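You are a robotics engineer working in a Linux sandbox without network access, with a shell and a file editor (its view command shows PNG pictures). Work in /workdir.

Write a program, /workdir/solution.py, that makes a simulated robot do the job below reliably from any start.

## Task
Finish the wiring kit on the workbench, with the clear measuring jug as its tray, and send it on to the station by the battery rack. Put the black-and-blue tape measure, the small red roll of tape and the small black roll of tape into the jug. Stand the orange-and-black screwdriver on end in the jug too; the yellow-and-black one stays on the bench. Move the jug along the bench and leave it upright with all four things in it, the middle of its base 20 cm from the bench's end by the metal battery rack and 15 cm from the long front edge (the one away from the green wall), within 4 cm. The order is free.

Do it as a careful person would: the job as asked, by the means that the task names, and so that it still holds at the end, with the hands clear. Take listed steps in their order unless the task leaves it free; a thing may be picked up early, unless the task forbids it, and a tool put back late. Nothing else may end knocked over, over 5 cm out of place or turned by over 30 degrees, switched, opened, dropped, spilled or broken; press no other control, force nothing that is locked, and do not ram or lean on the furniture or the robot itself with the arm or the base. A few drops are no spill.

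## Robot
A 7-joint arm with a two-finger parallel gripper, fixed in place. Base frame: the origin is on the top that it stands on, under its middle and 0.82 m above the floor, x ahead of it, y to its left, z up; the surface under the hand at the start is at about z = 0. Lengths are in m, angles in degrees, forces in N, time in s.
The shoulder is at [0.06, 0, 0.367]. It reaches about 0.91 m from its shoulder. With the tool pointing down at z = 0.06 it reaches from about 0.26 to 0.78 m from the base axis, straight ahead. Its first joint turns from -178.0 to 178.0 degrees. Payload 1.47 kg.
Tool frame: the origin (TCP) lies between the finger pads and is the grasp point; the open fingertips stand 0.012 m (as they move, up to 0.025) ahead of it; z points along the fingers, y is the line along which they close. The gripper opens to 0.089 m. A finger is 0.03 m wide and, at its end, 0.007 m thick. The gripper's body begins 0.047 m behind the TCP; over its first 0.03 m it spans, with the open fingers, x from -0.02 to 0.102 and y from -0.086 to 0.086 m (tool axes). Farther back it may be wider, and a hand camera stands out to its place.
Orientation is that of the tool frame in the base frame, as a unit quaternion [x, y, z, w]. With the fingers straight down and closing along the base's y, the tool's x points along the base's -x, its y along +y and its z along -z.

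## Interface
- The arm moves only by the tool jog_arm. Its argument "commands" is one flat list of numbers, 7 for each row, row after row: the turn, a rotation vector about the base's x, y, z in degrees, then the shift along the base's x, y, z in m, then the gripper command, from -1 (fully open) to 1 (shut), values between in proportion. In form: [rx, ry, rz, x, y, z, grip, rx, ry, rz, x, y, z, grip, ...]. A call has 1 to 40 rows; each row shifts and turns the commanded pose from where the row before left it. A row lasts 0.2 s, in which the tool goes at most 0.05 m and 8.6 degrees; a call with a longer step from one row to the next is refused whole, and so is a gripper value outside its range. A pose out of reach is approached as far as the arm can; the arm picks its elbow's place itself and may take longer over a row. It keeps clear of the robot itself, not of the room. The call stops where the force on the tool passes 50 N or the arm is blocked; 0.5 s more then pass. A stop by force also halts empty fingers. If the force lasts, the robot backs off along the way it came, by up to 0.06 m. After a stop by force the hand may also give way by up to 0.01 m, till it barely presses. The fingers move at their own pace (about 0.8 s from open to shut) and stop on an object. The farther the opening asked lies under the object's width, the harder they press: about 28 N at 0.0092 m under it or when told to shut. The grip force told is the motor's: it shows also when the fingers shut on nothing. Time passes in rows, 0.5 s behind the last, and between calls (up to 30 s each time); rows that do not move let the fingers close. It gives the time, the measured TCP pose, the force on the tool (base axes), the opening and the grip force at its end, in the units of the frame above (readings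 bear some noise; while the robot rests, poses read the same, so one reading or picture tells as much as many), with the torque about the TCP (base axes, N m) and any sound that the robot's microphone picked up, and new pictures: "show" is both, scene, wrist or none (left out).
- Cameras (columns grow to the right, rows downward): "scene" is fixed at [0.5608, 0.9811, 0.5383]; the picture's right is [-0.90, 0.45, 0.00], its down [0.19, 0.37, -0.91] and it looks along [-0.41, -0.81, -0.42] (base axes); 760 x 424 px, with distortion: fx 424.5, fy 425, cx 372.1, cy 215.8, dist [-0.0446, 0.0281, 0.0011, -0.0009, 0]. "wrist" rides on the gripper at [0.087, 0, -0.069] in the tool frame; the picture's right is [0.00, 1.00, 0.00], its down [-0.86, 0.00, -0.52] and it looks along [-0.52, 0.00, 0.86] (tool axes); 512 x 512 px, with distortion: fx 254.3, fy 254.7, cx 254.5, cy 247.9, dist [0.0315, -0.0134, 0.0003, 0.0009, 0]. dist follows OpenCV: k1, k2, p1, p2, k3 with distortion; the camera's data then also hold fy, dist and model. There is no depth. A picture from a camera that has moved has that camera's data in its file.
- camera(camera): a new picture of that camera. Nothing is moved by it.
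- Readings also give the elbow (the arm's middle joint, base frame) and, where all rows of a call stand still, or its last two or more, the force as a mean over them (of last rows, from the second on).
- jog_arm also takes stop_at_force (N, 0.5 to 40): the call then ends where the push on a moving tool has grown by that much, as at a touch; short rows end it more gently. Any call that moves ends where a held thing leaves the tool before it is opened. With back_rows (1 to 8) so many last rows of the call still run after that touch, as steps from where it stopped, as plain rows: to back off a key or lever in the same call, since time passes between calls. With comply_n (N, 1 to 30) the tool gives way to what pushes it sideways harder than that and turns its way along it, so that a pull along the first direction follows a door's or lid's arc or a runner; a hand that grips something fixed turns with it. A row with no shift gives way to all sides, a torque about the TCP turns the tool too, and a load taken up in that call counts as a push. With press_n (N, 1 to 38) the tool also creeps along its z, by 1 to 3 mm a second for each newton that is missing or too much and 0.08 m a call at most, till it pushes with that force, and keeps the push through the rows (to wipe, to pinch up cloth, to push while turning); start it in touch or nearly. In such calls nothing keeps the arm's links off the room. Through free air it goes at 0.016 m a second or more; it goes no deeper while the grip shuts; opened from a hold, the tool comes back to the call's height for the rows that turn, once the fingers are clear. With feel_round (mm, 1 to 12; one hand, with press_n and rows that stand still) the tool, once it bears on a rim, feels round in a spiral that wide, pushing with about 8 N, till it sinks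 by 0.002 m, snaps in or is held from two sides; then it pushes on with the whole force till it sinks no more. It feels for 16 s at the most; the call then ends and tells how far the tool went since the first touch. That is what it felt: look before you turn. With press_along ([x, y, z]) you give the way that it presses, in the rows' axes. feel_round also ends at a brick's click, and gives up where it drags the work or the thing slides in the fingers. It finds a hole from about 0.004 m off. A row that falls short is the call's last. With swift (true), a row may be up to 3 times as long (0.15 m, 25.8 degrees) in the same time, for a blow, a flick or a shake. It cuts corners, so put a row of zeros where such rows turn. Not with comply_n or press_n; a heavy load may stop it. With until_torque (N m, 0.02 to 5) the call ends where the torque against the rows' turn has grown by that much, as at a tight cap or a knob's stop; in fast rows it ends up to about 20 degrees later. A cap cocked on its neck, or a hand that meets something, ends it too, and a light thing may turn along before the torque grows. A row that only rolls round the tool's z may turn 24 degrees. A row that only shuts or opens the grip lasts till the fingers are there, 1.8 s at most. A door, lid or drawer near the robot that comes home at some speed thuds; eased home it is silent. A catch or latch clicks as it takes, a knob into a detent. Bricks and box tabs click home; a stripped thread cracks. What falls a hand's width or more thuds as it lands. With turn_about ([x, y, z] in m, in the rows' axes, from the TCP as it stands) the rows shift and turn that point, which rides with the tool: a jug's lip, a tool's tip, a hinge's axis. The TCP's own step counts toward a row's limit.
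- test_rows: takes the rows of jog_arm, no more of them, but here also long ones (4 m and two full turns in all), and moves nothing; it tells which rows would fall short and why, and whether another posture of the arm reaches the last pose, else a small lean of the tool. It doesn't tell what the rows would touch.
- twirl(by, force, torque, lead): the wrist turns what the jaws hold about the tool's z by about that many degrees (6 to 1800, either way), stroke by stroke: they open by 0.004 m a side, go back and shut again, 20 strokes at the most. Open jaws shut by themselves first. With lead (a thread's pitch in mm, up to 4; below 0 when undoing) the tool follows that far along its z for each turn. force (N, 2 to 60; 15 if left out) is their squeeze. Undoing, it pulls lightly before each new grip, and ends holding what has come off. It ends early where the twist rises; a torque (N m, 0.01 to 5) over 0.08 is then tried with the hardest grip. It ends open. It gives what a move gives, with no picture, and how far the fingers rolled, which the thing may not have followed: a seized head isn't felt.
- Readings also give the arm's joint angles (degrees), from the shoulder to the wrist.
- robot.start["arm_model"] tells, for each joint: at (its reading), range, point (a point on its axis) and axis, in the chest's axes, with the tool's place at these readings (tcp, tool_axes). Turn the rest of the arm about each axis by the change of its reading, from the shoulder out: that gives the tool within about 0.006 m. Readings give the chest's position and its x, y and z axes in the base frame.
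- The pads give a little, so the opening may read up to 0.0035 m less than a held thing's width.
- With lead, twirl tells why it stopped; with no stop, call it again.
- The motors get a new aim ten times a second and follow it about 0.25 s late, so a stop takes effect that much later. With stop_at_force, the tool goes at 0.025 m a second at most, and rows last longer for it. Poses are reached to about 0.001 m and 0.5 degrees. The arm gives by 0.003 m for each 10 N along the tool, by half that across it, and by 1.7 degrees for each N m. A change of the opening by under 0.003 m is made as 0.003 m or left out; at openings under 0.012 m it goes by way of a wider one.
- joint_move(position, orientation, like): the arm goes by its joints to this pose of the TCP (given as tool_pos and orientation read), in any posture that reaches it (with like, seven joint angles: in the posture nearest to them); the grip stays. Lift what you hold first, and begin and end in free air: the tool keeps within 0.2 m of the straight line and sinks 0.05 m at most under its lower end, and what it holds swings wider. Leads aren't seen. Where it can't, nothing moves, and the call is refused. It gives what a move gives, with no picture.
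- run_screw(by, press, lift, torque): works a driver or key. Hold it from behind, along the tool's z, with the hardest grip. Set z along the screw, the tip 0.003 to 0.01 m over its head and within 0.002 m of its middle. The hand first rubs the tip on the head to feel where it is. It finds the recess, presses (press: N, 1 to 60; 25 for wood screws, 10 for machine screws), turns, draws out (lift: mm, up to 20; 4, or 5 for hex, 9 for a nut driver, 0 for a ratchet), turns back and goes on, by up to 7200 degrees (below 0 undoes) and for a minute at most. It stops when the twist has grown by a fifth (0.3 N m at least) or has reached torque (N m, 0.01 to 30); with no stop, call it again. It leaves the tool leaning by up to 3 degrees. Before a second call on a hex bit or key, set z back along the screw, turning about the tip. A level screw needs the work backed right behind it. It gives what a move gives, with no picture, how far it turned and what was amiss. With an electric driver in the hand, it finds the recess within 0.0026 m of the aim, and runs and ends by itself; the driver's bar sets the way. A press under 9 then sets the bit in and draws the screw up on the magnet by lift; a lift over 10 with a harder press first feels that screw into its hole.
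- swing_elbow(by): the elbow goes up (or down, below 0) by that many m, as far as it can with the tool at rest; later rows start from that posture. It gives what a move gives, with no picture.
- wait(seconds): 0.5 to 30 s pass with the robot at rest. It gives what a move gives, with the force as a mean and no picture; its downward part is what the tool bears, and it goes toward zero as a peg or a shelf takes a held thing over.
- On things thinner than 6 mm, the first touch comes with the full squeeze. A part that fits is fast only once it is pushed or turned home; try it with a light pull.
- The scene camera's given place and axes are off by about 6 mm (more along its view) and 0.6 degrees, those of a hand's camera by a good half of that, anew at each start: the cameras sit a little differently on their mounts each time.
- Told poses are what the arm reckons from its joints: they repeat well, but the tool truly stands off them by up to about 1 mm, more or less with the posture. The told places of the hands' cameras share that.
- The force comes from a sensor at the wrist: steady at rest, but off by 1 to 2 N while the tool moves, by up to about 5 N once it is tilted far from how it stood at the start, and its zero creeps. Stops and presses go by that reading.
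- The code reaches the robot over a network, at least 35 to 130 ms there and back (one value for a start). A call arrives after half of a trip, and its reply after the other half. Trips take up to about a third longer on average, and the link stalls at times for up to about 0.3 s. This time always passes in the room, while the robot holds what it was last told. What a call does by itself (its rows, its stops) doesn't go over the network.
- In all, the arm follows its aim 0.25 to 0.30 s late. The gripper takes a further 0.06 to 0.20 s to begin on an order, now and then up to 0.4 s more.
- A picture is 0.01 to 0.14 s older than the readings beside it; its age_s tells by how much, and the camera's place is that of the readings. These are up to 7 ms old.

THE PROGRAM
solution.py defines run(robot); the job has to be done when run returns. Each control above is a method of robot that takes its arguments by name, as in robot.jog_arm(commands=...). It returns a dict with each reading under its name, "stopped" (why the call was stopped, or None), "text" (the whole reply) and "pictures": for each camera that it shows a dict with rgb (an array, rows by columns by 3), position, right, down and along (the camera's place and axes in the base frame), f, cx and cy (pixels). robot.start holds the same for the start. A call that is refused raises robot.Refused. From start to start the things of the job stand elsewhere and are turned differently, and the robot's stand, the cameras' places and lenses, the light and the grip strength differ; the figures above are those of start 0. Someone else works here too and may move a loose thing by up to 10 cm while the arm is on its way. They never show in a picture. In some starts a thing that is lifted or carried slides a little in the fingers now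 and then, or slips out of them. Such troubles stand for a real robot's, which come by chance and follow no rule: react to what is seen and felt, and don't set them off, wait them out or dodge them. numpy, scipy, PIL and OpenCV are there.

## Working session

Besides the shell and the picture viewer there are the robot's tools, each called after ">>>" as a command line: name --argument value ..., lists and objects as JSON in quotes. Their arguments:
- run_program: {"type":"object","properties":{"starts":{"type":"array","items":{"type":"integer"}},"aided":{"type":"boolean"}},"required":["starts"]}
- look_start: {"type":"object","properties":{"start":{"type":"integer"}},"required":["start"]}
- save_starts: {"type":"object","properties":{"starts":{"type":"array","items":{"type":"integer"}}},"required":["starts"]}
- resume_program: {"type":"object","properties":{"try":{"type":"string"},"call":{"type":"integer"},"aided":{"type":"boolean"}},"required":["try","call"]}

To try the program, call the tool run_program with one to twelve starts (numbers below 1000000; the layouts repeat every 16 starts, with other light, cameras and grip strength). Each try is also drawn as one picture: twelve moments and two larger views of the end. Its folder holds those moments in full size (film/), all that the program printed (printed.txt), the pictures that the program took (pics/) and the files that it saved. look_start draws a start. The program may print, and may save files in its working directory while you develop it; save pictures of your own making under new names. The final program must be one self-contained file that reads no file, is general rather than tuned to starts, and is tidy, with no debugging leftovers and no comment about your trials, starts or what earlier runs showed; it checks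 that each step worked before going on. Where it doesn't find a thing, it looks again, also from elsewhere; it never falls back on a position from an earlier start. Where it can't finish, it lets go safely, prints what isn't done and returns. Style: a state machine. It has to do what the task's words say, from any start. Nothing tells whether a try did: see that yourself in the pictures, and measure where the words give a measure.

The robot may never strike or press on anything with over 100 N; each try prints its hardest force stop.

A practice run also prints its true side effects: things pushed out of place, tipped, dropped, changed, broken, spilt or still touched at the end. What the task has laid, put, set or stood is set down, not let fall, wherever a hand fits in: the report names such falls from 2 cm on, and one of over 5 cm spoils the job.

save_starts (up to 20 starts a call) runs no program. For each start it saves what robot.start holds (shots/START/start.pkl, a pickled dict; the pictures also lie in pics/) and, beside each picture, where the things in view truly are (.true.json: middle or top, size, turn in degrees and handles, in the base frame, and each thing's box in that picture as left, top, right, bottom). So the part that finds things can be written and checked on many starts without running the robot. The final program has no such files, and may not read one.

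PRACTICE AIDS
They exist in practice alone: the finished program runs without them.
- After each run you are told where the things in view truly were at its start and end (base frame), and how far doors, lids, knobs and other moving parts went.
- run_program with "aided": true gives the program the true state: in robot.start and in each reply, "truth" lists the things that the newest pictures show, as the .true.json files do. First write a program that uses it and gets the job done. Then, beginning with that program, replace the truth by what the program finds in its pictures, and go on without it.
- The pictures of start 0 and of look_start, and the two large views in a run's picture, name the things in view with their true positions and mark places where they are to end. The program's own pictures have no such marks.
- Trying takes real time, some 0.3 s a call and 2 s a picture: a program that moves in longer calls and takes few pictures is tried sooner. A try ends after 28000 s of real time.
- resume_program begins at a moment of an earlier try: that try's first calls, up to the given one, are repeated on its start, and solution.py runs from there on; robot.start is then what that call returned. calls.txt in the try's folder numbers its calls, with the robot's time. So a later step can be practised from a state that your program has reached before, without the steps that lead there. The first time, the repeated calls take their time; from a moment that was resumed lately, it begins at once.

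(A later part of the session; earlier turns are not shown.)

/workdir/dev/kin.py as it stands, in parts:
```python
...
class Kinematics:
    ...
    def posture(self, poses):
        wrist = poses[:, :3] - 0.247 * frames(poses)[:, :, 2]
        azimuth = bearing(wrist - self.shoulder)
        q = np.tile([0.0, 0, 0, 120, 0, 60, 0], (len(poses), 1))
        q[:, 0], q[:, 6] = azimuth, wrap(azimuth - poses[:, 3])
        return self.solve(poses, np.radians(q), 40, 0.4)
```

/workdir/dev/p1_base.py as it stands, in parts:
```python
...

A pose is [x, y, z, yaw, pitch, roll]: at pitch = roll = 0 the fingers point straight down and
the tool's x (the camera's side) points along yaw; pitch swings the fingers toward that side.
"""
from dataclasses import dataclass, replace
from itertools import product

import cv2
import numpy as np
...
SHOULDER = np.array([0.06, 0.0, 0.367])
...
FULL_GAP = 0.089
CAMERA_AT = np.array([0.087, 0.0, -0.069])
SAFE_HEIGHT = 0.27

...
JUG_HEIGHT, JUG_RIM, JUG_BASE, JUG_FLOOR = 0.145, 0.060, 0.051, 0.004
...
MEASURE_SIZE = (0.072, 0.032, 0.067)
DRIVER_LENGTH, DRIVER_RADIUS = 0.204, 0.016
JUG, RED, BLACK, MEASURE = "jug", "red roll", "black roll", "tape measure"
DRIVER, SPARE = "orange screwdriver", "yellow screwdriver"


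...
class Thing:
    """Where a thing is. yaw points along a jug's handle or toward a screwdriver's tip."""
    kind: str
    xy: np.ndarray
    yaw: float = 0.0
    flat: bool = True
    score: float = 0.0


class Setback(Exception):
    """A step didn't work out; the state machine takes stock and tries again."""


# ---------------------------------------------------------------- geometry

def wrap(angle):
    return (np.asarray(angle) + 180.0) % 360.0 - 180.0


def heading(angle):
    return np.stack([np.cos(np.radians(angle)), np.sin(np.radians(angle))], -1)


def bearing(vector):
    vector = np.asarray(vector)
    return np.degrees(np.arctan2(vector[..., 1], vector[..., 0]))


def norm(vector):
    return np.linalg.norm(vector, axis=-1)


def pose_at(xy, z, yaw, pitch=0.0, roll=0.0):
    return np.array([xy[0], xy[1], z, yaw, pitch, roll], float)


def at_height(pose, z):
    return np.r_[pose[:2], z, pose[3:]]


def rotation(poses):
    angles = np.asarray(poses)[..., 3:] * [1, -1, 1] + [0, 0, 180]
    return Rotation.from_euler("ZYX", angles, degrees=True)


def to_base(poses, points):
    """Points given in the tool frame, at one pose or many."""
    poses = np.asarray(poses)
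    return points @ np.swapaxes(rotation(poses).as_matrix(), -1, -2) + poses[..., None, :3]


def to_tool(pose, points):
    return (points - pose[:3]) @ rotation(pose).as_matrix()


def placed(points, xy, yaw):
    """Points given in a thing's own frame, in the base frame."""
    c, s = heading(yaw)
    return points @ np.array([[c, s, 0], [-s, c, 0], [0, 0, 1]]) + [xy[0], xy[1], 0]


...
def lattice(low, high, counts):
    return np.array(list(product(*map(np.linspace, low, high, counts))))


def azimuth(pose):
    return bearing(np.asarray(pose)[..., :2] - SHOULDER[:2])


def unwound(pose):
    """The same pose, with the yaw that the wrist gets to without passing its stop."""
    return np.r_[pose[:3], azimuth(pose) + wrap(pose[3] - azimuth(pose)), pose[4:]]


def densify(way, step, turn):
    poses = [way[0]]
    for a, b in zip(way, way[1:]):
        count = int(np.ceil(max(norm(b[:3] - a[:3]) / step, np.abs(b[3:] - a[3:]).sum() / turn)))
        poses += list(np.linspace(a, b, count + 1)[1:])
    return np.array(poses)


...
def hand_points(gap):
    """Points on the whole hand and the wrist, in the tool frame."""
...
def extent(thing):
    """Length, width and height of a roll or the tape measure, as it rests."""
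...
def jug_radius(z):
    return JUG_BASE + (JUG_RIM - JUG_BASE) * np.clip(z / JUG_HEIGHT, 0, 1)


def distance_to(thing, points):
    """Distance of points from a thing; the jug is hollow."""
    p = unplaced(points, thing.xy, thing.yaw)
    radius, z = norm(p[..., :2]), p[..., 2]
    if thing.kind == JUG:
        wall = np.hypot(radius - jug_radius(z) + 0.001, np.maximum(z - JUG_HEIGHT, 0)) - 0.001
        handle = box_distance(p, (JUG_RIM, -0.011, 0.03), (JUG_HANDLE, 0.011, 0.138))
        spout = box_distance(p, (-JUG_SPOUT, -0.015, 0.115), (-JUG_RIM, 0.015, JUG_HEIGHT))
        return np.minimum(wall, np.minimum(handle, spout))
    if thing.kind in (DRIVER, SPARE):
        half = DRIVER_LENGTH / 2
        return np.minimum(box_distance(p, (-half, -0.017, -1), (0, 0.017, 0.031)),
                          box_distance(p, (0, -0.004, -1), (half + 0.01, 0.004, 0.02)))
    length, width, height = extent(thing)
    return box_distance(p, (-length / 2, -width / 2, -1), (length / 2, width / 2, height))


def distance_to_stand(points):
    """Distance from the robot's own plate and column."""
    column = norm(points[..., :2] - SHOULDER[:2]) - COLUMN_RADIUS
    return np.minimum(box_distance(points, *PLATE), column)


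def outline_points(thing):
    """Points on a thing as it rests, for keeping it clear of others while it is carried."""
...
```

```bash
cd /workdir; cp dev/p1_base.py dev/old_p1.py; cp dev/p2_arm.py dev/old_p2.py; python - <<'E'
import re
s=open('dev/p1_base.py').read()
s=s.replace('''A pose is [x, y, z, yaw, pitch, roll]: at pitch = roll = 0 the fingers point straight down and
the tool's x (the camera's side) points along yaw; pitch swings the fingers toward that side.
"""
from dataclasses import dataclass, replace
''','''A pose is [x, y, z, yaw, pitch, roll]: at pitch = roll = 0 the fingers point straight down and
the tool's x (the camera's side) points along yaw; pitch swings the fingers toward that side,
and roll to the left of it.
"""
from collections import Counter
from dataclasses import dataclass, replace
''')
s=s.replace('''    angles = np.asarray(poses)[..., 3:] * [1, -1, 1] + [0, 0, 180]
    return Rotation.from_euler("ZYX", angles, degrees=True)''','''    angles = np.asarray(poses)[..., [3, 5, 4]] * [1, 1, -1]
    return Rotation.from_euler("ZXY", angles, degrees=True) * FINGERS_DOWN''')
s=s.replace('''CAMERA_AT = np.array([0.087, 0.0, -0.069])
''','''FINGERS_DOWN = Rotation.from_euler("X", 180, degrees=True)
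''')
s=s.replace('''DRIVER_LENGTH, DRIVER_RADIUS = 0.204, 0.016
JUG, RED, BLACK, MEASURE = "jug", "red roll", "black roll", "tape measure"
DRIVER, SPARE = "orange screwdriver", "yellow screwdriver"
''','''DRIVER_LENGTH, DRIVER_RADIUS = 0.204, 0.016
JUG, RED, BLACK, MEASURE, DRIVER = "jug", "red roll", "black roll", "tape measure", "screwdriver"
''')
s=s.replace('''    """Where a thing is. yaw points along a jug's handle or toward a screwdriver's tip."""''','''    """Where a thing is: yaw points along the jug's handle or to the screwdriver's tip."""''')
s=s.replace('''    """A step didn't work out; the state machine takes stock and tries again."""
''','''    """A step didn't work out; the state machine takes stock and tries again."""


class Blocked(Setback):
    """There is no way to do a step as things stand."""
''')
s=s.replace('''    if thing.kind in (DRIVER, SPARE):
''','''    if thing.kind == DRIVER and not thing.flat:
        return np.maximum(radius - 0.025, z - DRIVER_LENGTH - JUG_FLOOR)
    if thing.kind == DRIVER:
''')
open('dev/p1_base.py','w').write(s)
E
cat > dev/p2_arm.py <<'E'


# ---------------------------------------------------------------- the arm

class Arm:
    """Moves the tool along ways (lists of poses) and keeps the newest readings."""

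    def __init__(self, robot):
        self.robot = robot
        self.reading = robot.start
        self.grip = -1.0

    @property
    def pose(self):
        turn = Rotation.from_quat(self.reading["orientation"]) * FINGERS_DOWN
        yaw, roll, pitch = turn.as_euler("ZXY", degrees=True)
        place, joints = self.reading["tool_pos"], self.reading["joint angles"]
        twist = np.clip(joints[6] + joints[4] * np.cos(np.radians(joints[5])), -150, 150)
        guess = azimuth(place) - twist
        return np.r_[place, guess + wrap(yaw - guess), -pitch, roll]

    @property
    def gap(self):
        return self.reading["finger_gap"]

    def _rows(self, way, step, turn):
        poses = densify([self.pose, *way], step, turn)
        turns = (rotation(poses[1:]) * rotation(poses[:-1]).inv()).as_rotvec(degrees=True)
        return np.c_[turns, np.diff(poses[:, :3], axis=0), np.full(len(turns), self.grip)]

    def _jog(self, rows, **options):
        self.reading = self.robot.jog_arm(commands=np.ravel(rows).tolist(), **options)
        return self.reading["stopped"]

    def reaches(self, way):
        rows = self._rows(way, 0.3, 30.0)
        if len(rows) > 40:
            return False
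        return "fall short" not in self.robot.test_rows(commands=rows.ravel().tolist())["text"]

    def follow(self, way, step=0.04, turn=7.5):
        rows = self._rows(way, step, turn)
        for first in range(0, len(rows), 40):
            if self._jog(rows[first:first + 40]):
                raise Setback(f"the arm was stopped: {self.reading['stopped']}")
        if norm(self.pose[:3] - way[-1][:3]) > 0.008:
            raise Setback("the arm fell short")

    def rise(self):
        if self.pose[2] < SAFE_HEIGHT - 0.01:
            self.follow([at_height(self.pose, SAFE_HEIGHT)])

    def swing_to(self, pose):
        """Goes to a pose in free air by the joints, which also straightens the arm's posture."""
        self.rise()
        try:
            self.reading = self.robot.joint_move(
                position=pose[:3].tolist(), orientation=rotation(pose).as_quat().tolist(),
                like=plain_posture(pose))
        except self.robot.Refused:
            self.follow(route(self.pose, pose, SAFE_HEIGHT))
        if self.reading["stopped"]:
            raise Setback(f"the arm was stopped: {self.reading['stopped']}")

    def feel(self, goal, force):
        """Goes straight to goal, or to the first touch. Returns how much of the way is left."""
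        step = max(0.005, norm(goal[:3] - self.pose[:3]) / 38)
        self._jog(self._rows([goal], step, 7.5), stop_at_force=force)
        return norm(self.pose[:3] - goal[:3])

    def set_gap(self, gap):
        self.grip = float(np.clip(1 - 2 * gap / FULL_GAP, -1, 1))
        self._jog([0, 0, 0, 0, 0, 0, self.grip])

    def weight(self):
        """The downward force on the tool, at rest."""
        self.reading = self.robot.wait(seconds=0.6)
        return -self.reading["wrist_force"][2]

    def picture(self):
        return self.robot.camera(camera="wrist")["pictures"]["wrist"]


def plain_posture(pose):
    """Joint angles, elbow up, for a pose whose fingers lie in the arm's upright plane."""
    upper, fore = 0.2977, 0.3512
    c, s = heading(pose[4])
    out = norm(pose[:2] - SHOULDER[:2]) - 0.247 * s - 0.076 * c
    up = pose[2] - SHOULDER[2] + 0.247 * c - 0.076 * s
    span = np.clip(np.hypot(out, up), 0.1, 0.645)
    opening = np.arccos((upper ** 2 + span ** 2 - fore ** 2) / (2 * upper * span))
    bend = np.arccos((upper ** 2 + fore ** 2 - span ** 2) / (2 * upper * fore))
    shoulder, elbow = 79.8 - np.degrees(np.arctan2(up, out) + opening), 202.9 - np.degrees(bend)
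    angles = [azimuth(pose), shoulder, 0, elbow, 0, 180 - shoulder - elbow - pose[4],
              azimuth(pose) - pose[3]]
    return [float(angle) for angle in angles]


def viewpoint(xy, z):
    """A pose at height z from which the hand's camera sees xy from above."""
    distance, facing = norm(xy - SHOULDER[:2]), azimuth(xy)
    pitch = np.interp(distance, [0.20, 0.45, 0.71, 0.85], [-10, 15, 15, 28])
    out = np.clip(distance - 0.13, 0.32, 0.58) + 0.247 * np.sin(np.radians(pitch))
    return pose_at(SHOULDER[:2] + out * heading(facing), z, facing, pitch)


def route(start, goal, height):
    """Up to height, across (round the robot's column) and down to goal."""
    way = [at_height(start, max(start[2], height)), at_height(goal, max(goal[2], height))]
    a, b = way[0][:2] - SHOULDER[:2], way[1][:2] - SHOULDER[:2]
    share = np.clip(-a @ (b - a) / max((b - a) @ (b - a), 1e-9), 0, 1)
    nearest = a + share * (b - a)
    if norm(nearest) < min(0.24, norm(a) - 0.01, norm(b) - 0.01):
        via = way[0] + share * (way[1] - way[0])
        via[:2] = SHOULDER[:2] + 0.25 * heading(bearing(nearest) if nearest[0] > 0.05 else 0)
        way.insert(1, via)
    return way + [goal]


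def strain(pose):
    """How awkward a pose is for the arm: 0 is easy, from about 3 on it is hardly reached."""
    flange = pose[:3] - 0.247 * rotation(pose).as_matrix()[:, 2] - SHOULDER
    span = np.hypot(norm(flange[:2]) - 0.076, flange[2])
    twist = abs(pose[3] - azimuth(pose))
    return (max(0, 0.19 - span) / 0.025 + max(0, span - 0.60) / 0.02
            + max(0, twist - 120) / 25 + twist / 400)


def backed_off(pose, distance):
    return np.r_[to_base(pose, np.array([[0, 0, -distance]]))[0], pose[3:]]
E
cat > dev/p4_job.py <<'E'


# ---------------------------------------------------------------- ways of taking a thing

@dataclass
class Grasp:
    pose: np.ndarray
    opening: float
    width: float


@dataclass
class Load:
    """What the hand holds: the thing as it rested, and its outline in the tool frame."""
    thing: Thing
    pose: np.ndarray
    width: float
    points: np.ndarray


def grasp_round(point, angles, opening, width, lowest):
    """A grasp centred on a point, as deep as lets the fingertips stay above the height lowest."""
    pose = np.r_[point, angles]
    tips = to_base(pose, np.vstack([hand_points(opening), hand_points(width)]))
    slope = -rotation(pose).as_matrix()[2, 2]
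    return Grasp(unwound(backed_off(pose, (lowest - tips[:, 2].min()) / slope)), opening, width)


def jug_grasps(jug):
    """Pinches of the wall under the rim, between the handle and the spout."""
    for angle, side, pitch in product((50, 75, 100, 125, -50, -75, -100, -125), (1, -1),
                                      (0, -15, 15)):
        outward = jug.yaw + angle
        pad = jug.xy + (jug_radius(0.128) - 0.001) * heading(outward)
        pose = pose_at(pad, 0.128, outward + 90 * side, pitch, 3.5 * side)
        yield abs(pitch) / 8, Grasp(unwound(backed_off(pose, 0.008)), 0.028, 0.007)


def driver_grasps(driver):
    """Grasps near the butt let it be stood up; the others only let it be laid elsewhere."""
    for_standing = product((0.170, 0.163, 0.178), (180,), (-10, -20, 0), (0, -12, 12))
    for_moving = product((0.135, 0.165), (0, 180), (0, -15, 15, -30, 30), (0, -15, 15))
    for extra, choices in ((0, for_standing), (5, for_moving)):
        for (from_tip, turn, pitch, roll), opening in product(choices, (0.058, 0.045)):
            xy = driver.xy + (DRIVER_LENGTH / 2 - from_tip) * heading(driver.yaw)
            cost = (extra + abs(from_tip - 0.170) / 0.02 + abs(pitch + 10) / 20 + abs(roll) / 8
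                    + (0.058 - opening) / 0.015)
            yield cost, grasp_round(np.r_[xy, DRIVER_RADIUS], (driver.yaw + turn, pitch, roll),
                                    opening, 2 * DRIVER_RADIUS, 0.003)


def block_grasps(thing):
    """Grasps across a roll or the tape measure."""
    _, width, height = extent(thing)
    if thing.flat:
        turns = range(0, 360, 90 if thing.kind == MEASURE else 20)
    else:
        turns = (0, 180)
    leans = [(pitch, 0) for pitch in (0, -10, 10, -20, 20, -32, 32)]
    leans += list(product((0, -15, 15), (-12, 12)))
    opening, lowest = min(FULL_GAP, width + 0.034), max(0.003, height - 0.027)
    for turn, (pitch, roll) in product(turns, leans):
        point = np.r_[thing.xy, (height + lowest) / 2]
        yield abs(pitch) / 8 + abs(roll) / 4, grasp_round(point, (thing.yaw + turn, pitch, roll),
                                                          opening, width, lowest)


def grasps(thing):
    return {JUG: jug_grasps, DRIVER: driver_grasps}.get(thing.kind, block_grasps)(thing)


def has_moved(old, new, tolerance):
    ends = [placed(np.array([[-0.07, 0, 0], [0.07, 0, 0]]), t.xy, t.yaw) for t in (old, new)]
    if old.kind == DRIVER:
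        return norm(ends[0] - ends[1])[0] > tolerance or abs(wrap(old.yaw - new.yaw)) > 8
    is_round = old.kind in (RED, BLACK) and old.flat
    turned = not is_round and abs(wrap(2 * (old.yaw - new.yaw))) > 24
    return turned or old.flat != new.flat or norm(old.xy - new.xy) > tolerance


def tight(room, wanted):
    """The cost of having less room than wanted."""
    return 3 * max(0.0, 1 - room / wanted)


# ---------------------------------------------------------------- the state machine

class Job:
    """Each state is a method that returns the next state, or None at the end.

    survey -> choose -> reach -> grip -> stow | move_jug | stand -> choose ... -> finish;
    a Setback in any state leads to recover, and from there back to choose.
    """
    SURVEY = ((0.30, 0.68), (0.30, 0.36), (0.33, 0.05), (0.28, -0.32))
    SEARCH = ((0.12, 0.60), (0.42, 0.52), (0.30, 0.20), (0.30, -0.14), (0.25, -0.56))
    MOST_SETBACKS = 7

    def __init__(self, robot):
        self.arm = Arm(robot)
        self.bench = Bench()
        self.world = {}
        self.inside = set()
        self.blocked = set()
        self.setbacks = Counter()
        self.bad_grasps = []
        self.target = self.grasp = self.load = None
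        self.measure_yaw = 0.0

    # ---- looking

    def look(self):
        """Takes a picture and brings the places of the things up to date."""
        view = View(self.arm.picture(), self.arm.pose, self.arm.gap, self.load)
        for kind in (JUG, BLACK, RED, MEASURE, DRIVER):
            if kind in self.inside or (self.load and self.load.thing.kind == kind):
                continue
            known = self.world.get(kind)
            found = find(view, kind, known)
            if found:
                self.world[kind] = found
            elif known and view.shows(known):
                del self.world[kind]
        self.bench.note(view, self.world.values())
        return view

    def look_at(self, xy, z=0.30):
        self.arm.swing_to(viewpoint(np.asarray(xy), z))
        return self.look()

    def seek(self, kind, last_seen=None):
        """Finds a thing, first where it was last, then all over the bench; ends above it."""
        spots = [np.array(xy) for xy in self.SURVEY + self.SEARCH]
        start = self.world[kind].xy if kind in self.world else last_seen
        if start is not None:
            spots = [start] + sorted(spots, key=lambda xy: norm(xy - start))
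        for xy in spots:
            view = self.look_at(xy, 0.30 if xy is start else 0.38)
            if kind in self.world and norm(self.world[kind].xy - xy) > 0.06:
                view = self.look_at(self.world[kind].xy)
            if kind in self.world:
                return view
        self.setbacks[self.target] += 2
        raise Setback(f"the {kind} is nowhere to be seen")

    # ---- planning

    def clearance(self, way, points, ignore=()):
        cloud = to_base(densify(way, 0.015, 6.0), points).reshape(-1, 3)
        cloud = cloud[cloud[:, 2] < max(0.3, cloud[:, 2].min() + 0.01)]
        others = [thing for kind, thing in self.world.items() if kind not in ignore]
        return min(distance_to_stand(cloud).min(), 1.0,
                   *(distance_to(thing, cloud).min() for thing in others))

    def cheapest(self, options, points, what):
        """The cheapest (cost, way, ...) that is in reach, and clear of things up to its last leg."""
        for _, way, *rest in sorted(options, key=lambda option: option[0])[:80]:
            if self.clearance(way[:-1], points) > 0.003 and self.arm.reaches(way):
                return way, *rest
        raise Blocked(f"there is no way to {what}")

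    def hand_and_load(self):
        return np.vstack([hand_points(self.load.width), self.load.points])

    def carrying_ways(self, goal, lifts):
        """Yields (cost, way) for the load: low, and not along the bench's edge, if possible."""
        now, rest = self.arm.pose, self.load.pose[2]
        for lift in lifts:
            yield 1 + 20 * lift, route(now, goal, rest + lift)
            inboard = pose_at(self.bench.inboard(now[:2], 0.10), rest + lift, *now[3:])
            if now[2] < rest + 0.01 and norm(inboard[:2] - now[:2]) > 0.01:
                first = at_height(now, rest + min(lift, 0.03))
                yield 20 * lift, [first] + route(inboard, goal, rest + lift)

    def plan_grasp(self, thing):
        now, options = self.arm.pose, []
        for cost, grasp in grasps(thing):
            cost += strain(grasp.pose) + abs(grasp.pose[3] - now[3]) / 300
            if cost > 14:
                continue
            hand, near = hand_points(grasp.opening), backed_off(grasp.pose, 0.08)
            room = self.clearance([near, grasp.pose], hand, ignore=[thing.kind])
            if room < 0.004:
                continue
            cost += tight(room, 0.03) + tight(self.bench.room(to_base(grasp.pose, hand)), 0.012)
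            cost += 1.5 * sum(np.all(np.abs(grasp.pose - bad) < [0.005] * 3 + [15, 5, 5])
                              for bad in self.bad_grasps)
            options.append((cost + 0.1, route(now, near, SAFE_HEIGHT) + [grasp.pose], grasp))
            if norm(near[:3] - now[:3]) < 0.05:
                options.append((cost, [near, grasp.pose], grasp))
        return self.cheapest(options, hand_points(FULL_GAP), f"take the {thing.kind}")

    def plan_stow(self):
        """The way to the pose at which the hand is deepest in the jug."""
        jug, load, options = self.world[JUG], self.load, []
        hand = hand_points(load.width + 0.007)
        heights = np.arange(0.2, 0.08, -0.003)
        for yaw, pitch in product(range(0, 360, 20), (0, -10, 10, -20, 20)):
            pose = pose_at((0, 0), 0, yaw, pitch)
            held = to_base(pose, load.points)
            pose = unwound(pose_at(jug.xy - held[:, :2].mean(0), 0, yaw, pitch))
            cloud = to_base(pose, hand) + heights[:, None, None] * [0, 0, 1]
            free = np.minimum(distance_to(jug, cloud), distance_to_stand(cloud)).min(1) > 0.003
            pose[2] = heights[np.argmin(np.r_[free, False]) - 1]
            if not free[0] or pose[2] + held[:, 2].min() > JUG_HEIGHT - 0.015:
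                continue
            cost = (strain(pose) + abs(pitch - load.pose[4]) / 8 + pose[2] / 0.01
                    + abs(pose[3] - self.arm.pose[3]) / 200)
            lift = JUG_HEIGHT + 0.03 - held[:, 2].min() - load.pose[2]
            options += [(cost + extra, way) for extra, way in self.carrying_ways(pose, [lift])]
        return self.cheapest(options, self.hand_and_load(), "get into the jug")[0]

    def plan_set_down(self, places):
        """The way to set the load down at one of the places (cost, xy, turn)."""
        load, points, options = self.load, self.hand_and_load(), []
        lifts = (0.025, 0.06, 0.09) if load.thing.kind == JUG else (0.05, 0.12, 0.18)
        for cost, xy, turn in places:
            spot = placed(np.r_[load.pose[:2] - load.thing.xy, 0], xy, turn)
            pose = unwound(pose_at(spot, *load.pose[2:] + [0, turn, 0, 0]))
            room = self.clearance([pose], points)
            if room < 0.01:
                continue
            cost += strain(pose) + abs(pose[3] - self.arm.pose[3]) / 150 + tight(room, 0.05)
            cost += tight(self.bench.room(to_base(pose, points)), 0.025)
            options += [(cost + extra, way, xy, turn)
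                        for extra, way in self.carrying_ways(pose, lifts)]
        return self.cheapest(options, points, f"set the {load.thing.kind} down")

    def parking_places(self):
        """Places on the open bench from which the load can well be taken again."""
        load = self.load
        for spot, turn in product(lattice((0.20, -0.40, 0), (0.36, 0.48, 0), (5, 12, 1)),
                                  range(-180, 180, 30)):
            xy = self.bench.inboard(spot[:2], 0.09)
            yaw = load.thing.yaw + turn
            again = unwound(pose_at(xy - 0.07 * heading(yaw), 0.03, yaw + 180))
            if norm(xy - SHOULDER[:2]) > 0.29 and norm(xy - load.thing.xy) > 0.06:
                yield strain(again) + 3 * norm(xy - self.arm.pose[:2]), xy, turn

    def plan_standing(self, crowding, tried):
        """The way to put the screwdriver's tip on the jug's floor, beside what lies there."""
        jug, load, options = self.world[JUG], self.load, []
        facing, points = azimuth(jug.xy), self.hand_and_load()
        for angle, lean in product(range(0, 360, 15), (0, -8, 8)):
            along, across = heading(angle - facing)
            pose = pose_at((0, 0), 0, facing, 90 + load.pose[4] + lean + 4 * along, 4 * across)
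            spot = np.r_[jug.xy + 0.042 * heading(angle), JUG_FLOOR]
            pose[:3] = spot - to_base(pose, load.points[-1:])[0]
            room = self.clearance([pose], hand_points(0.055))
            if room < 0.002 or self.clearance([pose], points) < -0.0005:
                continue
            cost = (crowding(angle) + 0.7 * abs(along) + abs(lean) / 8 + tight(room, 0.012) / 3
                    + 3 * sum(abs(wrap(angle - old)) < 40 for old in tried))
            over = pose + [0, 0, JUG_HEIGHT + 0.025, 0, 0, 0]
            options.append((cost, [at_height(self.arm.pose, over[2]), over, pose], angle))
        return self.cheapest(options, points, "stand the screwdriver in the jug")

    # ---- the states

    def survey(self):
        for xy in self.SURVEY:
            self.look_at(xy, 0.38)
        for xy in self.SEARCH:
            if self.bench.find_corner():
                return self.choose
            self.look_at(xy, 0.38)
        raise Setback("the bench's corner isn't to be seen")

    def left_to_do(self):
        left = [kind for kind in (BLACK, RED, MEASURE) if kind not in self.inside]
        jug, goal = self.world.get(JUG), self.bench.goal()
        if jug is None or goal is None or norm(jug.xy - goal) > 0.018:
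            left.append(JUG)
        return left + [DRIVER] * (DRIVER not in self.inside)

    def choose(self):
        """The screwdriver comes last: standing in the jug, it is in the hand's way."""
        if self.bench.goal() is None:
            return self.survey if self.setbacks[None] < 2 else self.finish
        left = [kind for kind in self.left_to_do() if self.setbacks[kind] < self.MOST_SETBACKS]
        if not left:
            return self.finish
        self.target = min(left, key=lambda kind: (kind == DRIVER, kind in self.blocked,
                                                  self.setbacks[kind] * (kind in self.blocked)))
        if JUG not in self.world:
            self.seek(JUG)
            return self.choose
        return self.reach

    def reach(self):
        """Brings the open fingers round the target, checking on it as they come closer."""
        arm, kind = self.arm, self.target
        self.seek(kind)
        for _ in range(6):
            thing = self.world[kind]
            way, self.grasp = self.plan_grasp(thing)
            arm.follow(way[:-1])
            arm.set_gap(self.grasp.opening)
            self.look()
            if kind not in self.world:
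                break
            if has_moved(thing, self.world[kind], 0.003):
                continue
            short = arm.feel(way[-1], 5)
            self.look()
            if kind not in self.world or has_moved(thing, self.world[kind], 0.012):
                break
            if short < 0.004:
                return self.grip
            self.bad_grasps.append(self.grasp.pose)
            raise Setback(f"the fingers met something on the way to the {kind}")
        raise Setback(f"the {kind} isn't where it was")

    def grip(self):
        arm, kind, grasp = self.arm, self.target, self.grasp
        arm.set_gap(grasp.width - 0.014)
        if not max(grasp.width - 0.006, 0.002) < arm.gap < grasp.width + 0.007:
            self.bad_grasps.append(grasp.pose)
            arm.set_gap(grasp.opening)
            raise Setback(f"the fingers missed the {kind}")
        thing = self.world.pop(kind)
        points = to_tool(arm.pose, outline_points(thing))
        if kind != JUG:
            points[:, 1] -= points[:, 1].mean()
        self.load = Load(thing, arm.pose, arm.gap, points)
        if kind == DRIVER:
            can_stand = points[-1, 0] < -0.15 and -23 < arm.pose[4] < 3
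            return self.stand if can_stand else self.park
        return self.move_jug if kind == JUG else self.stow

    def holding(self):
        return self.load is not None and self.arm.gap > max(self.load.width - 0.007, 0.002)

    def check_hold(self):
        self.arm.weight()
        if not self.holding():
            raise Setback(f"the {self.target} slipped out of the fingers")

    def let_go(self, extra):
        self.arm.set_gap(self.load.width + extra)
        self.load = None

    def stow(self):
        """Lowers the load into the jug as far as the hand goes, and lets go."""
        arm, kind = self.arm, self.target
        for _ in range(5):
            jug = self.world.get(JUG)
            if jug is None:
                break
            way = self.plan_stow()
            arm.follow(way[:-1])
            self.look()
            if JUG not in self.world or norm(self.world[JUG].xy - jug.xy) > 0.003:
                continue
            if arm.feel(way[-1], 3) > 0.002:
                arm.follow([arm.pose + [0, 0, 0.002, 0, 0, 0]])
            self.check_hold()
            self.look()
            sunk = to_base(arm.pose, self.load.points)[:, 2].min() < JUG_HEIGHT - 0.005
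            if sunk and JUG in self.world and norm(self.world[JUG].xy - jug.xy) < 0.015:
                if kind == MEASURE:
                    self.measure_yaw = arm.pose[3] - jug.yaw
                self.let_go(0.007)
                return self.check_stowed
            arm.follow(way[-2:-1])
            self.look()
        raise Setback("the jug isn't where it was")

    def check_stowed(self):
        self.arm.rise()
        self.inside.add(self.target)
        view = self.look()
        if JUG not in self.world:
            view = self.seek(JUG)
        if not shows_in_jug(view, self.world[JUG], self.target):
            self.inside.remove(self.target)
            raise Setback(f"the {self.target} isn't to be seen in the jug")
        self.blocked.clear()
        return self.choose

    def set_down(self, places):
        arm, thing = self.arm, self.load.thing
        way, xy, turn = self.plan_set_down(places)
        resting = arm.pose[2] < self.load.pose[2] + 0.005
        unloaded = arm.weight()
        arm.follow(way[:1], step=0.01)
        if thing.kind == JUG and resting and arm.weight() - unloaded < 0.5:
            raise Setback("the jug didn't come up")
        arm.follow(way[1:-1], step=0.025, turn=4.0)
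        self.check_hold()
        arm.feel(way[-1] - [0, 0, 0.002, 0, 0, 0], 7 if thing.kind == JUG else 4)
        self.let_go(0.016)
        self.world[thing.kind] = replace(thing, xy=xy, yaw=thing.yaw + turn)
        arm.follow([backed_off(arm.pose, 0.05)], step=0.02)

    def park(self):
        """Lays the load where there is room to take it again."""
        self.set_down(self.parking_places())
        self.setbacks[self.target] += 1
        return self.choose

    def move_jug(self):
        """The tape measure is turned to point at the robot: that leaves room at its sides."""
        jug, goal = self.load.thing, self.bench.goal()
        self.world.pop(DRIVER, None) if DRIVER in self.inside else None
        places = []
        for turn in range(-180, 180, 15):
            handle = jug.yaw + turn - azimuth(goal)
            cost = 2 * abs(heading(handle + self.measure_yaw)[1]) + (abs(wrap(handle)) > 140)
            places.append((cost * (DRIVER not in self.inside), goal, turn))
        try:
            self.set_down(places)
        except Blocked:
            self.set_down(self.parking_places())
        self.setbacks[JUG] += 1
        self.blocked.clear()
        return self.check_jug

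    def check_jug(self):
        """Measures where the jug stands, and whether the screwdriver stands in it."""
        self.seek(JUG)
        if DRIVER in self.inside:
            butt = find_standing(self.look_at(self.world[JUG].xy, 0.36), self.world.get(JUG))
            if butt is None:
                self.inside.remove(DRIVER)
                self.world.pop(DRIVER, None)
                self.target = DRIVER
                raise Setback("the screwdriver doesn't stand in the jug")
            self.world[DRIVER] = butt
        return self.choose

    def stand(self):
        """Turns the screwdriver tip down over the jug and feels for the jug's floor."""
        arm, xy = self.arm, self.world[JUG].xy
        facing = azimuth(xy)
        ready = pose_at(xy - 0.2 * heading(facing), 0.15, facing, self.load.pose[4])
        way, = self.cheapest(self.carrying_ways(ready, (0.06, 0.12, 0.2)), self.hand_and_load(),
                             "carry the screwdriver")
        arm.follow(way)
        view = self.seek(JUG)
        jug = self.world[JUG]
        crowding, facing, tried = crowding_in(view, jug), azimuth(jug.xy), []
        arm.swing_to(pose_at(jug.xy - 0.05 * heading(facing), 0.37, facing, 78))
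        for allowed in (0.010, 0.016, 0.022, 0.028):
            way, angle = self.plan_standing(crowding, tried)
            arm.follow(way[:-1])
            self.check_hold()
            short = arm.feel(way[-1] - [0, 0, 0.01, 0, 0, 0], 3) - 0.01
            if short < allowed:
                self.look()
                self.let_go(0.022)
                self.inside.add(DRIVER)
                away = backed_off(arm.pose, 0.07)
                arm.follow([away, at_height(away, 0.33)], step=0.02)
                return self.check_jug
            tried.append(angle)
            arm.follow(way[-2:-1], step=0.02)
        raise Setback("the screwdriver's tip doesn't get down to the jug's floor")

    def recover(self):
        """Frees the hand; a thing that slipped out is looked for where it fell."""
        arm = self.arm
        arm.weight()
        if self.holding():
            return self.put_back
        lost, self.load = self.load, None
        here = arm.pose
        if lost:
            arm.set_gap(lost.width + 0.016)
        if here[2] < 0.12:
            arm.follow([backed_off(here, 0.06)], step=0.02)
        arm.rise()
        if lost:
            self.look_at(here[:2], 0.34)
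            if self.target not in self.world:
                return self.find_lost
        return self.choose

    def find_lost(self):
        view = self.seek(JUG)
        if self.target == DRIVER and find_standing(view, self.world[JUG]):
            self.inside.add(DRIVER)
            return self.check_jug
        if self.target not in self.world and shows_in_jug(view, self.world[JUG], self.target):
            self.inside.add(self.target)
        return self.choose

    def put_back(self):
        """Sets the load down again: the jug where it hangs, other things where they came from."""
        arm, load = self.arm, self.load
        if load.thing.kind == JUG:
            arm.feel(at_height(arm.pose, load.pose[2] - 0.002), 7)
            self.let_go(0.016)
            return self.recover
        if arm.pose[4] > 45:
            arm.follow([at_height(arm.pose, 0.37)])
            arm.swing_to(viewpoint(arm.pose[:2], 0.33))
        self.set_down([(0, load.thing.xy, 0), *((cost + 2, xy, turn) for cost, xy, turn
                                                in self.parking_places())])
        return self.choose

    def finish(self):
        self.arm.rise()
        left = self.left_to_do()
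        for kind in left:
            print("Not done: the jug isn't at its place." if kind == JUG
                  else f"Not done: the {kind} isn't in the jug.")
        if not left:
            print("Done: the jug stands at its place with all four things in it.")


def run(robot):
    job = Job(robot)
    state = job.survey
    while state:
        try:
            state = state()
        except (Setback, robot.Refused) as setback:
            print(f"Setback: {setback}")
            job.setbacks[job.target] += 1
            if isinstance(setback, Blocked):
                job.blocked.add(job.target)
            state = job.recover if sum(job.setbacks.values()) < 30 else None
E
cat > dev/stub_eyes.py <<'E'


# ---- truth-based stand-ins
TRUTH = {'now': [], 'known': {}, 'goal': None}

def _proj(c, P):
    d=np.asarray(P,float)-c['position']; z=d@c['along']
    return np.stack([c['f']*(d@c['right'])/z+c['cx'], c['fy']*(d@c['down'])/z+c['cy']],-1)

class View:
    def __init__(self, picture, pose, gap, load): self.c=picture
    def shows(self, thing):
        u,v=_proj(self.c,np.r_[thing.xy,0.01]); return 30<u<480 and 30<v<270

def find(view, kind, known):
    t=TRUTH['seen'].get(kind)
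    if t is None: return None
    xy=np.array(t['centre'][:2]); flat=True
    if kind==JUG: xy=xy-0.0145*heading(t['yaw'])
    elif t['foot_top_z'][0]>0.002: return None
    if kind==MEASURE: flat=t['foot_top_z'][1]-t['foot_top_z'][0]<0.045
    if kind in (RED,BLACK): flat=t['tilt']<45 or t['tilt']>135
    return Thing(kind,xy,t['yaw'],flat)

def shows_in_jug(view, jug, kind):
    t=TRUTH['known'].get(kind); return kind!=JUG and norm(t['centre'][:2]-jug.xy)<0.05

def find_standing(view, jug):
    t=TRUTH['known'][DRIVER]
    if t['tilt']<40: return None
    h=np.array(t['handles'][0]); c=np.array(t['centre'])
    return Thing(DRIVER,(c+(h-c)*1.6)[:2],0,False)

def crowding_in(view, jug):
    k=TRUTH['known']
    def f(angle):
        p=np.r_[jug.xy+0.042*heading(angle),0.01]; d=[0.03]
        for kind in (RED,BLACK): d.append(norm(p[:2]-k[kind]['centre'][:2])-0.031)
        m=k[MEASURE]; d.append(distance_to(Thing(MEASURE,np.array(m['centre'][:2]),m['yaw'],m['foot_top_z'][1]-m['foot_top_z'][0]<0.045),p)-0.01)
        return tight(min(d),0.015)
    return f

class Bench:
    def note(self, view, things): pass
    def find_corner(self): return True
    def goal(self): return TRUTH['goal']
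    def room(self, points):
        t=TRUTH['known'].get('spare'); low=points[points[:,2]<0.035]
        if t is None or not len(low): return 1.0
        return distance_to(Thing(DRIVER,np.array(t['centre'][:2]),t['yaw']),low).min()
    def inboard(self, xy, margin): return np.minimum(xy,TRUTH['goal']+[0.15-margin,0.2-margin])
E
cat > dev/hooks.py <<'E'


# ---- development hooks
import pickle, sys, time, builtins
if 'TRUTH' not in globals(): TRUTH = {'now': [], 'known': {}, 'goal': None}
_LOG=[]; _JOB=[]
def _log(*a): open('log.txt','a').write(' '.join(map(str,a))+'\n')
def print(*a): _log('PRINT',*a); builtins.print(*a)
def _take(rep):
    if 'truth' not in rep: return
    seen={}; known=TRUTH['known']; rolls=[]
    for t in rep['truth']:
        if t['name']=='workbench': TRUTH['goal']=np.array(t['top'][:2])+[0.27,0.75]
        k={'measuring jug':JUG,'tape measure':MEASURE,'cross screwdriver':DRIVER,'flat screwdriver':'spare'}.get(t['name'])
        if k: seen[k]=t
        if t['name']=='insulating tape': rolls.append(t)
    if len(rolls)==2: seen[RED],seen[BLACK]=rolls
    elif len(rolls)==1 and RED in known:
        job=_JOB[0]; held=job.load and job.load.thing.kind; t=rolls[0]
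        where={k:(job.arm.pose[:3] if k==held or (k==job.target and k not in job.world and k not in job.inside) else np.array(known[k]['centre'])) for k in (RED,BLACK)}
        seen[min(where,key=lambda k:norm(where[k]-t['centre']))]=t
    known.update(seen); TRUTH['seen']=seen; TRUTH['now']=rep['truth']
def _picture(self):
    rep=self.robot.camera(camera='wrist'); _take(rep); job=_JOB[0]
    c=dict(rep['pictures']['wrist']); names=[]; f=sys._getframe(1)
    while f and f.f_code.co_name!='run':
        if f.f_code.co_name not in ('look','_wrapped','_look'): names.append(f.f_code.co_name)
        f=f.f_back
    name=f"L{len(_LOG):02d}_{names[-1]}_{str(job.target).split()[0]}"
    cv2.imwrite(name+'.png', c.pop('rgb')[:,:,::-1])
    ld=job.load
    _LOG.append(dict(name=name,cam=c,truth=TRUTH['now'],seen=dict(TRUTH.get('seen',{})),known=dict(TRUTH['known']),goal=TRUTH['goal'],pose=self.pose,gap=self.gap,inside=set(job.inside),
        load=ld and dict(thing=dict(vars(ld.thing)),pose=ld.pose,width=ld.width,points=ld.points), world={k:dict(vars(v)) for k,v in job.world.items()}))
    pickle.dump(_LOG,open('looks.pkl','wb'))
    return rep['pictures']['wrist']
Arm.picture=_picture
def _say(job):
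    l=job.arm.reading
    return f"t{l['time_s']} {np.round(job.arm.pose,3)[:3].tolist()} {np.round(job.arm.pose[3:]).tolist()} gap {l['finger_gap']} Fz {l['wrist_force'][2]} J {np.round(l['joint angles']).astype(int).tolist()} elb {l['elbow'][2]:.2f}"
def _wrap(name):
    f=getattr(Job,name)
    def _wrapped(self,*a,**k):
        _log('>',name,self.target,_say(self)); return f(self,*a,**k)
    setattr(Job,name,_wrapped)
for _n in 'survey choose reach grip stow check_stowed park move_jug check_jug stand recover find_lost put_back finish let_go'.split():
    if hasattr(Job,_n): _wrap(_n)
_cheapest0=Job.cheapest
def _cheapest(self,options,points,what):
    options=sorted(options,key=lambda o:o[0]); t=time.process_time()
    try: r=_cheapest0(self,options,points,what)
    except Blocked: _log('  BLOCKED',what,len(options)); raise
    i=[o[1] is r[0] for o in options].index(True)
    _log('  plan',what,'#%d of %d cost %.2f'%(i,len(options),options[i][0]),'legs',len(r[0]),np.round(r[0][-1],3).tolist(),getattr(r[-1],'opening',''))
    return r
Job.cheapest=_cheapest
_feel0=Arm.feel
def _feel(self,goal,force):
    r=_feel0(self,goal,force); _log('  feel left %.4f'%r,self.reading['stopped']); return r
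Arm.feel=_feel
_look0=Job.look
def _look(self,*a,**k):
    t=time.process_time(); v=_look0(self,*a,**k); out=[]
    for kind,th in self.world.items():
        tr=TRUTH.get('seen',{}).get(kind); e=''
        if tr:
            xy=np.array(tr['centre'][:2])-(kind==JUG)*0.0145*heading(tr['yaw']); e=' e%.0f'%(1000*norm(xy-th.xy))
        out.append('%s(%.3f %.3f %.0f%s s%.2f%s)'%(kind[:3],*th.xy,wrap(th.yaw),'' if th.flat else ' up',th.score,e))
    _log('  look',_LOG[-1]['name'],'%.1fs'%(time.process_time()-t),*out); return v
Job.look=_look
_init0=Job.__init__
def _init(self,robot):
    _JOB[:]=[self]; _init0(self,robot); _take(robot.start)
Job.__init__=_init
E
cat > dev/build.sh <<'E'
#!/bin/bash
cd /workdir/dev
case $1 in
 stub) cat p1_base.py p2_arm.py stub_eyes.py p4_job.py hooks.py > ../solution.py;;
 dev) cat p1_base.py p2_arm.py p3_eyes.py p4_job.py hooks.py > ../solution.py;;
 final) cat p1_base.py p2_arm.py p3_eyes.py p4_job.py > ../solution.py;;
esac
cd ..; python -c "import ast;ast.parse(open('solution.py').read())" && wc -l solution.py
E
chmod +x dev/build.sh; dev/build.sh stub
```

```text
990 solution.py
```

>>> run_program --starts '[1]' --aided true

```text
start 1: the program ran to its end; ended at 162 s after 109 calls; force stops 0; side effects: none; picture: runs/007_start1/film.png
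truly, at the start (base frame, m): tape measure middle [0.183, 0.501, 0.033], turned -169.0 degrees; measuring jug middle [0.269, 0.07, 0.073], turned -16.0 degrees; insulating tape middle [0.263, 0.321, 0.01], turned 4.0 degrees; insulating tape middle [0.27, 0.591, 0.01], turned -146.0 degrees; cross screwdriver middle [0.245, -0.314, 0.015], turned 1.0 degrees; workbench top [0.0, -0.13, 0.0], turned 90.0 degrees
truly, at the end (base frame, m): tape measure middle [0.272, 0.62, 0.075], turned -68.0 degrees; measuring jug middle [0.273, 0.636, 0.073], turned 75.0 degrees; insulating tape middle [0.27, 0.628, 0.032], turned 91.0 degrees; insulating tape middle [0.271, 0.624, 0.013], turned -73.0 degrees; cross screwdriver middle [0.245, 0.599, 0.097], turned 124.0 degrees; workbench top [0.0, -0.13, 0.0], turned 90.0 degrees; black inverter clamp middle [0.11, 0.429, 0.007], turned 90.0 degrees; wing nut of the black inverter clamp middle [0.127, 0.4, 0.008], turned to 0.0 degrees (shut 0.0, open 180.0); spanner middle [0.094, 0.735, 0.004], turned 155.0 degrees; wing nut of the right red link clamp middle [0.118, 0.341, 0.008], turned to -0.0 degrees (shut 0.0, open 180.0); right red link clamp middle [0.135, 0.311, 0.007], turned -90.0 degrees
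truly, parts that move: wing nut of the right red link clamp turns from 0 (shut) to 180 (open) degrees: -0 at the start, -0 to -0 on the way, -0 at the end; wing nut of the black inverter clamp turns from 0 (shut) to 180 (open) degrees: 0 at the start, 0 to 0 on the way, 0 at the end; wing nut of the right black link clamp turns from 0 (shut) to 180 (open) degrees: -0 at the start, -0 to -0 on the way, -0 at the end; multimeter dial turns from -50 (shut) to 50 (open) degrees: 0 at the start, 0 to 0 on the way, 0 at the end; wing nut of the left red link clamp turns from 0 (shut) to 180 (open) degrees: 0 at the start, 0 to 0 on the way, 0 at the end; wing nut of the left black link clamp turns from 0 (shut) to 180 (open) degrees: 0 at the start, 0 to 0 on the way, 0 at the end; right bench drawer slides from 0 (shut) to 360 (open) mm: 0 at the start, 0 to 0 on the way, 0 at the end; middle bench drawer slides from 0 (shut) to 360 (open) mm: 0 at the start, 0 to 0 on the way, 0 at the end
Done: the jug stands at its place with all four things in it.
```

```bash
cd /workdir; grep -v '^  look' runs/007_start1/log.txt | cut -c1-190
```

```text
> survey None t0.0 [0.366, 0.328, 0.427] [180.0, -0.0, 0.0] gap 0.0887 Fz 0.0 J [36, -6, 10, 107, 1, 79, -134] elb 0.66
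> choose None t9.3 [0.262, -0.296, 0.38] [-55.0, 9.0, 0.0] gap 0.0887 Fz -0.4 J [-56, -31, 0, 139, 0, 63, -1] elb 0.65
> reach black roll t9.3 [0.262, -0.296, 0.38] [-55.0, 9.0, 0.0] gap 0.0887 Fz -0.4 J [-56, -31, 0, 139, 0, 63, -1] elb 0.65
  plan take the black roll #0 of 205 cost 0.12 legs 4 [0.27, 0.591, 0.023, 74.0, 0.0, 0.0] 0.089
  feel left 0.0005 None
> grip black roll t20.9 [0.27, 0.591, 0.024] [74.0, 0.0, -0.0] gap 0.0887 Fz 0.0 J [68, 57, 3, 84, -4, 40, -1] elb 0.49
> stow black roll t22.2 [0.27, 0.591, 0.024] [74.0, 0.0, -0.0] gap 0.0609 Fz 0.4 J [68, 56, 3, 84, -4, 40, -1] elb 0.49
  plan get into the jug #0 of 89 cost 19.16 legs 3 [0.255, 0.074, 0.122, 60.0, 0.0, 0.0] 
  feel left 0.0015 None
> let_go black roll t32.6 [0.256, 0.074, 0.121] [60.0, 0.0, 0.0] gap 0.0609 Fz -0.5 J [33, -23, -21, 181, -21, 23, -26] elb 0.66
> check_stowed black roll t34.7 [0.255, 0.074, 0.121] [60.0, 0.0, 0.0] gap 0.068 Fz -0.1 J [33, -24, -21, 181, -21, 23, -26] elb 0.66
> choose black roll t36.1 [0.255, 0.073, 0.27] [60.0, 0.0, -0.0] gap 0.068 Fz 0.1 J [36, -58, -15, 168, -14, 69, -27] elb 0.56
> reach red roll t36.1 [0.255, 0.073, 0.27] [60.0, 0.0, -0.0] gap 0.068 Fz 0.1 J [36, -58, -15, 168, -14, 69, -27] elb 0.56
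  plan take the red roll #0 of 232 cost 0.14 legs 4 [0.263, 0.321, 0.023, 64.0, 0.0, 0.0] 0.089
  feel left 0.0004 None
> grip red roll t45.6 [0.263, 0.321, 0.024] [64.0, 0.0, -0.0] gap 0.0887 Fz -0.1 J [57, 28, 0, 145, -3, 7, -4] elb 0.60
> stow red roll t47.1 [0.263, 0.32, 0.024] [64.0, -0.0, 0.0] gap 0.0619 Fz 0.0 J [56, 28, 1, 145, -3, 7, -4] elb 0.60
  plan get into the jug #0 of 89 cost 19.14 legs 3 [0.255, 0.074, 0.122, 60.0, 0.0, 0.0] 
  feel left 0.0016 None
> let_go red roll t55.7 [0.256, 0.074, 0.122] [60.0, 0.0, -0.0] gap 0.0619 Fz -0.6 J [31, -24, -19, 181, -19, 22, -28] elb 0.66
> check_stowed red roll t57.0 [0.256, 0.074, 0.122] [60.0, 0.0, -0.0] gap 0.0694 Fz -0.2 J [31, -24, -19, 181, -19, 22, -28] elb 0.66
> choose red roll t58.4 [0.256, 0.074, 0.271] [60.0, 1.0, -0.0] gap 0.0694 Fz -0.1 J [34, -58, -14, 168, -12, 69, -28] elb 0.56
> reach tape measure t58.4 [0.256, 0.074, 0.271] [60.0, 1.0, -0.0] gap 0.0694 Fz -0.1 J [34, -58, -14, 168, -12, 69, -28] elb 0.56
  plan take the tape measure #0 of 26 cost 0.48 legs 4 [0.183, 0.501, 0.065, 11.0, 0.0, 0.0] 0.066
  feel left 0.0008 None
> grip tape measure t69.4 [0.184, 0.501, 0.064] [11.0, 0.0, 0.0] gap 0.066 Fz -0.3 J [76, 35, 0, 117, -1, 28, 66] elb 0.58
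> stow tape measure t70.9 [0.184, 0.501, 0.065] [11.0, 0.0, 0.0] gap 0.032 Fz -0.1 J [76, 35, 0, 117, -1, 28, 66] elb 0.58
  plan get into the jug #0 of 88 cost 18.13 legs 3 [0.261, 0.076, 0.119, 20.0, -10.0, 0.0] 
  feel left 0.0009 None
> let_go tape measure t82.4 [0.262, 0.076, 0.12] [20.0, -10.0, -0.0] gap 0.032 Fz -2.6 J [50, -16, -35, 171, -18, 33, 13] elb 0.66
> check_stowed tape measure t83.4 [0.262, 0.076, 0.12] [20.0, -10.0, -0.0] gap 0.0388 Fz 0.2 J [50, -16, -35, 171, -18, 33, 13] elb 0.66
> choose tape measure t85.0 [0.261, 0.076, 0.269] [20.0, -10.0, -0.0] gap 0.0388 Fz 0.0 J [46, -45, -24, 160, -16, 74, 16] elb 0.61
> reach jug t85.0 [0.261, 0.076, 0.269] [20.0, -10.0, -0.0] gap 0.0388 Fz 0.0 J [46, -45, -24, 160, -16, 74, 16] elb 0.61
  plan take the jug #0 of 45 cost 0.42 legs 4 [0.285, 0.124, 0.136, -31.0, 0.0, -3.5] 0.028
  feel left 0.0010 None
> grip jug t94.5 [0.286, 0.124, 0.137] [-31.0, 0.0, -3.0] gap 0.0275 Fz 0.0 J [10, -15, 23, 169, 9, 28, 55] elb 0.66
> move_jug jug t95.8 [0.286, 0.124, 0.137] [-31.0, 0.0, -4.0] gap 0.0051 Fz 0.1 J [10, -15, 23, 169, 9, 28, 55] elb 0.66
  plan set the jug down #0 of 72 cost 3.39 legs 3 [0.22, 0.65, 0.137, 59.003, 0.146, -3.528] 
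  feel left 0.0024 None
> let_go jug t107.8 [0.22, 0.651, 0.137] [59.0, 0.0, -4.0] gap 0.0054 Fz 0.1 J [58, 59, 33, 67, -36, 65, 34] elb 0.48
> check_jug jug t111.1 [0.216, 0.651, 0.184] [59.0, 0.0, -4.0] gap 0.0207 Fz -0.6 J [58, 55, 34, 66, -33, 70, 33] elb 0.50
> choose jug t114.2 [0.249, 0.557, 0.3] [71.0, 15.0, 0.0] gap 0.0207 Fz -0.8 J [69, 14, 2, 109, -1, 42, 0] elb 0.64
> reach screwdriver t114.2 [0.249, 0.557, 0.3] [71.0, 15.0, 0.0] gap 0.0207 Fz -0.8 J [69, 14, 2, 109, -1, 42, 0] elb 0.64
  plan take the screwdriver #0 of 174 cost 0.77 legs 4 [0.175, -0.315, 0.03, -179.0, -10.0, 0.0] 0.058
  feel left 0.0004 None
> grip screwdriver t128.6 [0.175, -0.315, 0.03] [-179.0, -10.0, -0.0] gap 0.0581 Fz -0.5 J [-86, 25, 19, 152, 49, 2, 61] elb 0.61
> stand screwdriver t129.9 [0.175, -0.315, 0.03] [-179.0, -10.0, -0.0] gap 0.0337 Fz -0.3 J [-86, 25, 19, 152, 49, 2, 61] elb 0.61
  plan carry the screwdriver #0 of 3 cost 2.20 legs 4 [0.206, 0.433, 0.15, 71.412, -9.985, 0.0] 
  plan stand the screwdriver in the jug #0 of 59 cost 0.78 legs 3 [0.236, 0.601, 0.176, 71.412, 77.802, 3.332] 
  feel left 0.0107 stopped in row 37: the force on the tool changed by as much as was asked; the commanded pose now lies on the row's line, as far along as the tool got
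> let_go screwdriver t154.2 [0.236, 0.601, 0.177] [72.0, 78.0, 3.0] gap 0.0337 Fz -1.7 J [73, 55, 2, 121, 2, -74, 2] elb 0.49
> check_jug screwdriver t158.3 [0.215, 0.536, 0.33] [72.0, 78.0, 4.0] gap 0.0558 Fz -1.9 J [71, 20, 5, 147, 4, -65, 1] elb 0.62
> choose screwdriver t162.3 [0.248, 0.56, 0.36] [71.0, 15.0, -0.0] gap 0.0558 Fz -0.3 J [69, 11, 3, 102, -1, 52, 1] elb 0.64
> finish screwdriver t162.3 [0.248, 0.56, 0.36] [71.0, 15.0, -0.0] gap 0.0558 Fz -0.3 J [69, 11, 3, 102, -1, 52, 1] elb 0.64
PRINT Done: the jug stands at its place with all four things in it.
```

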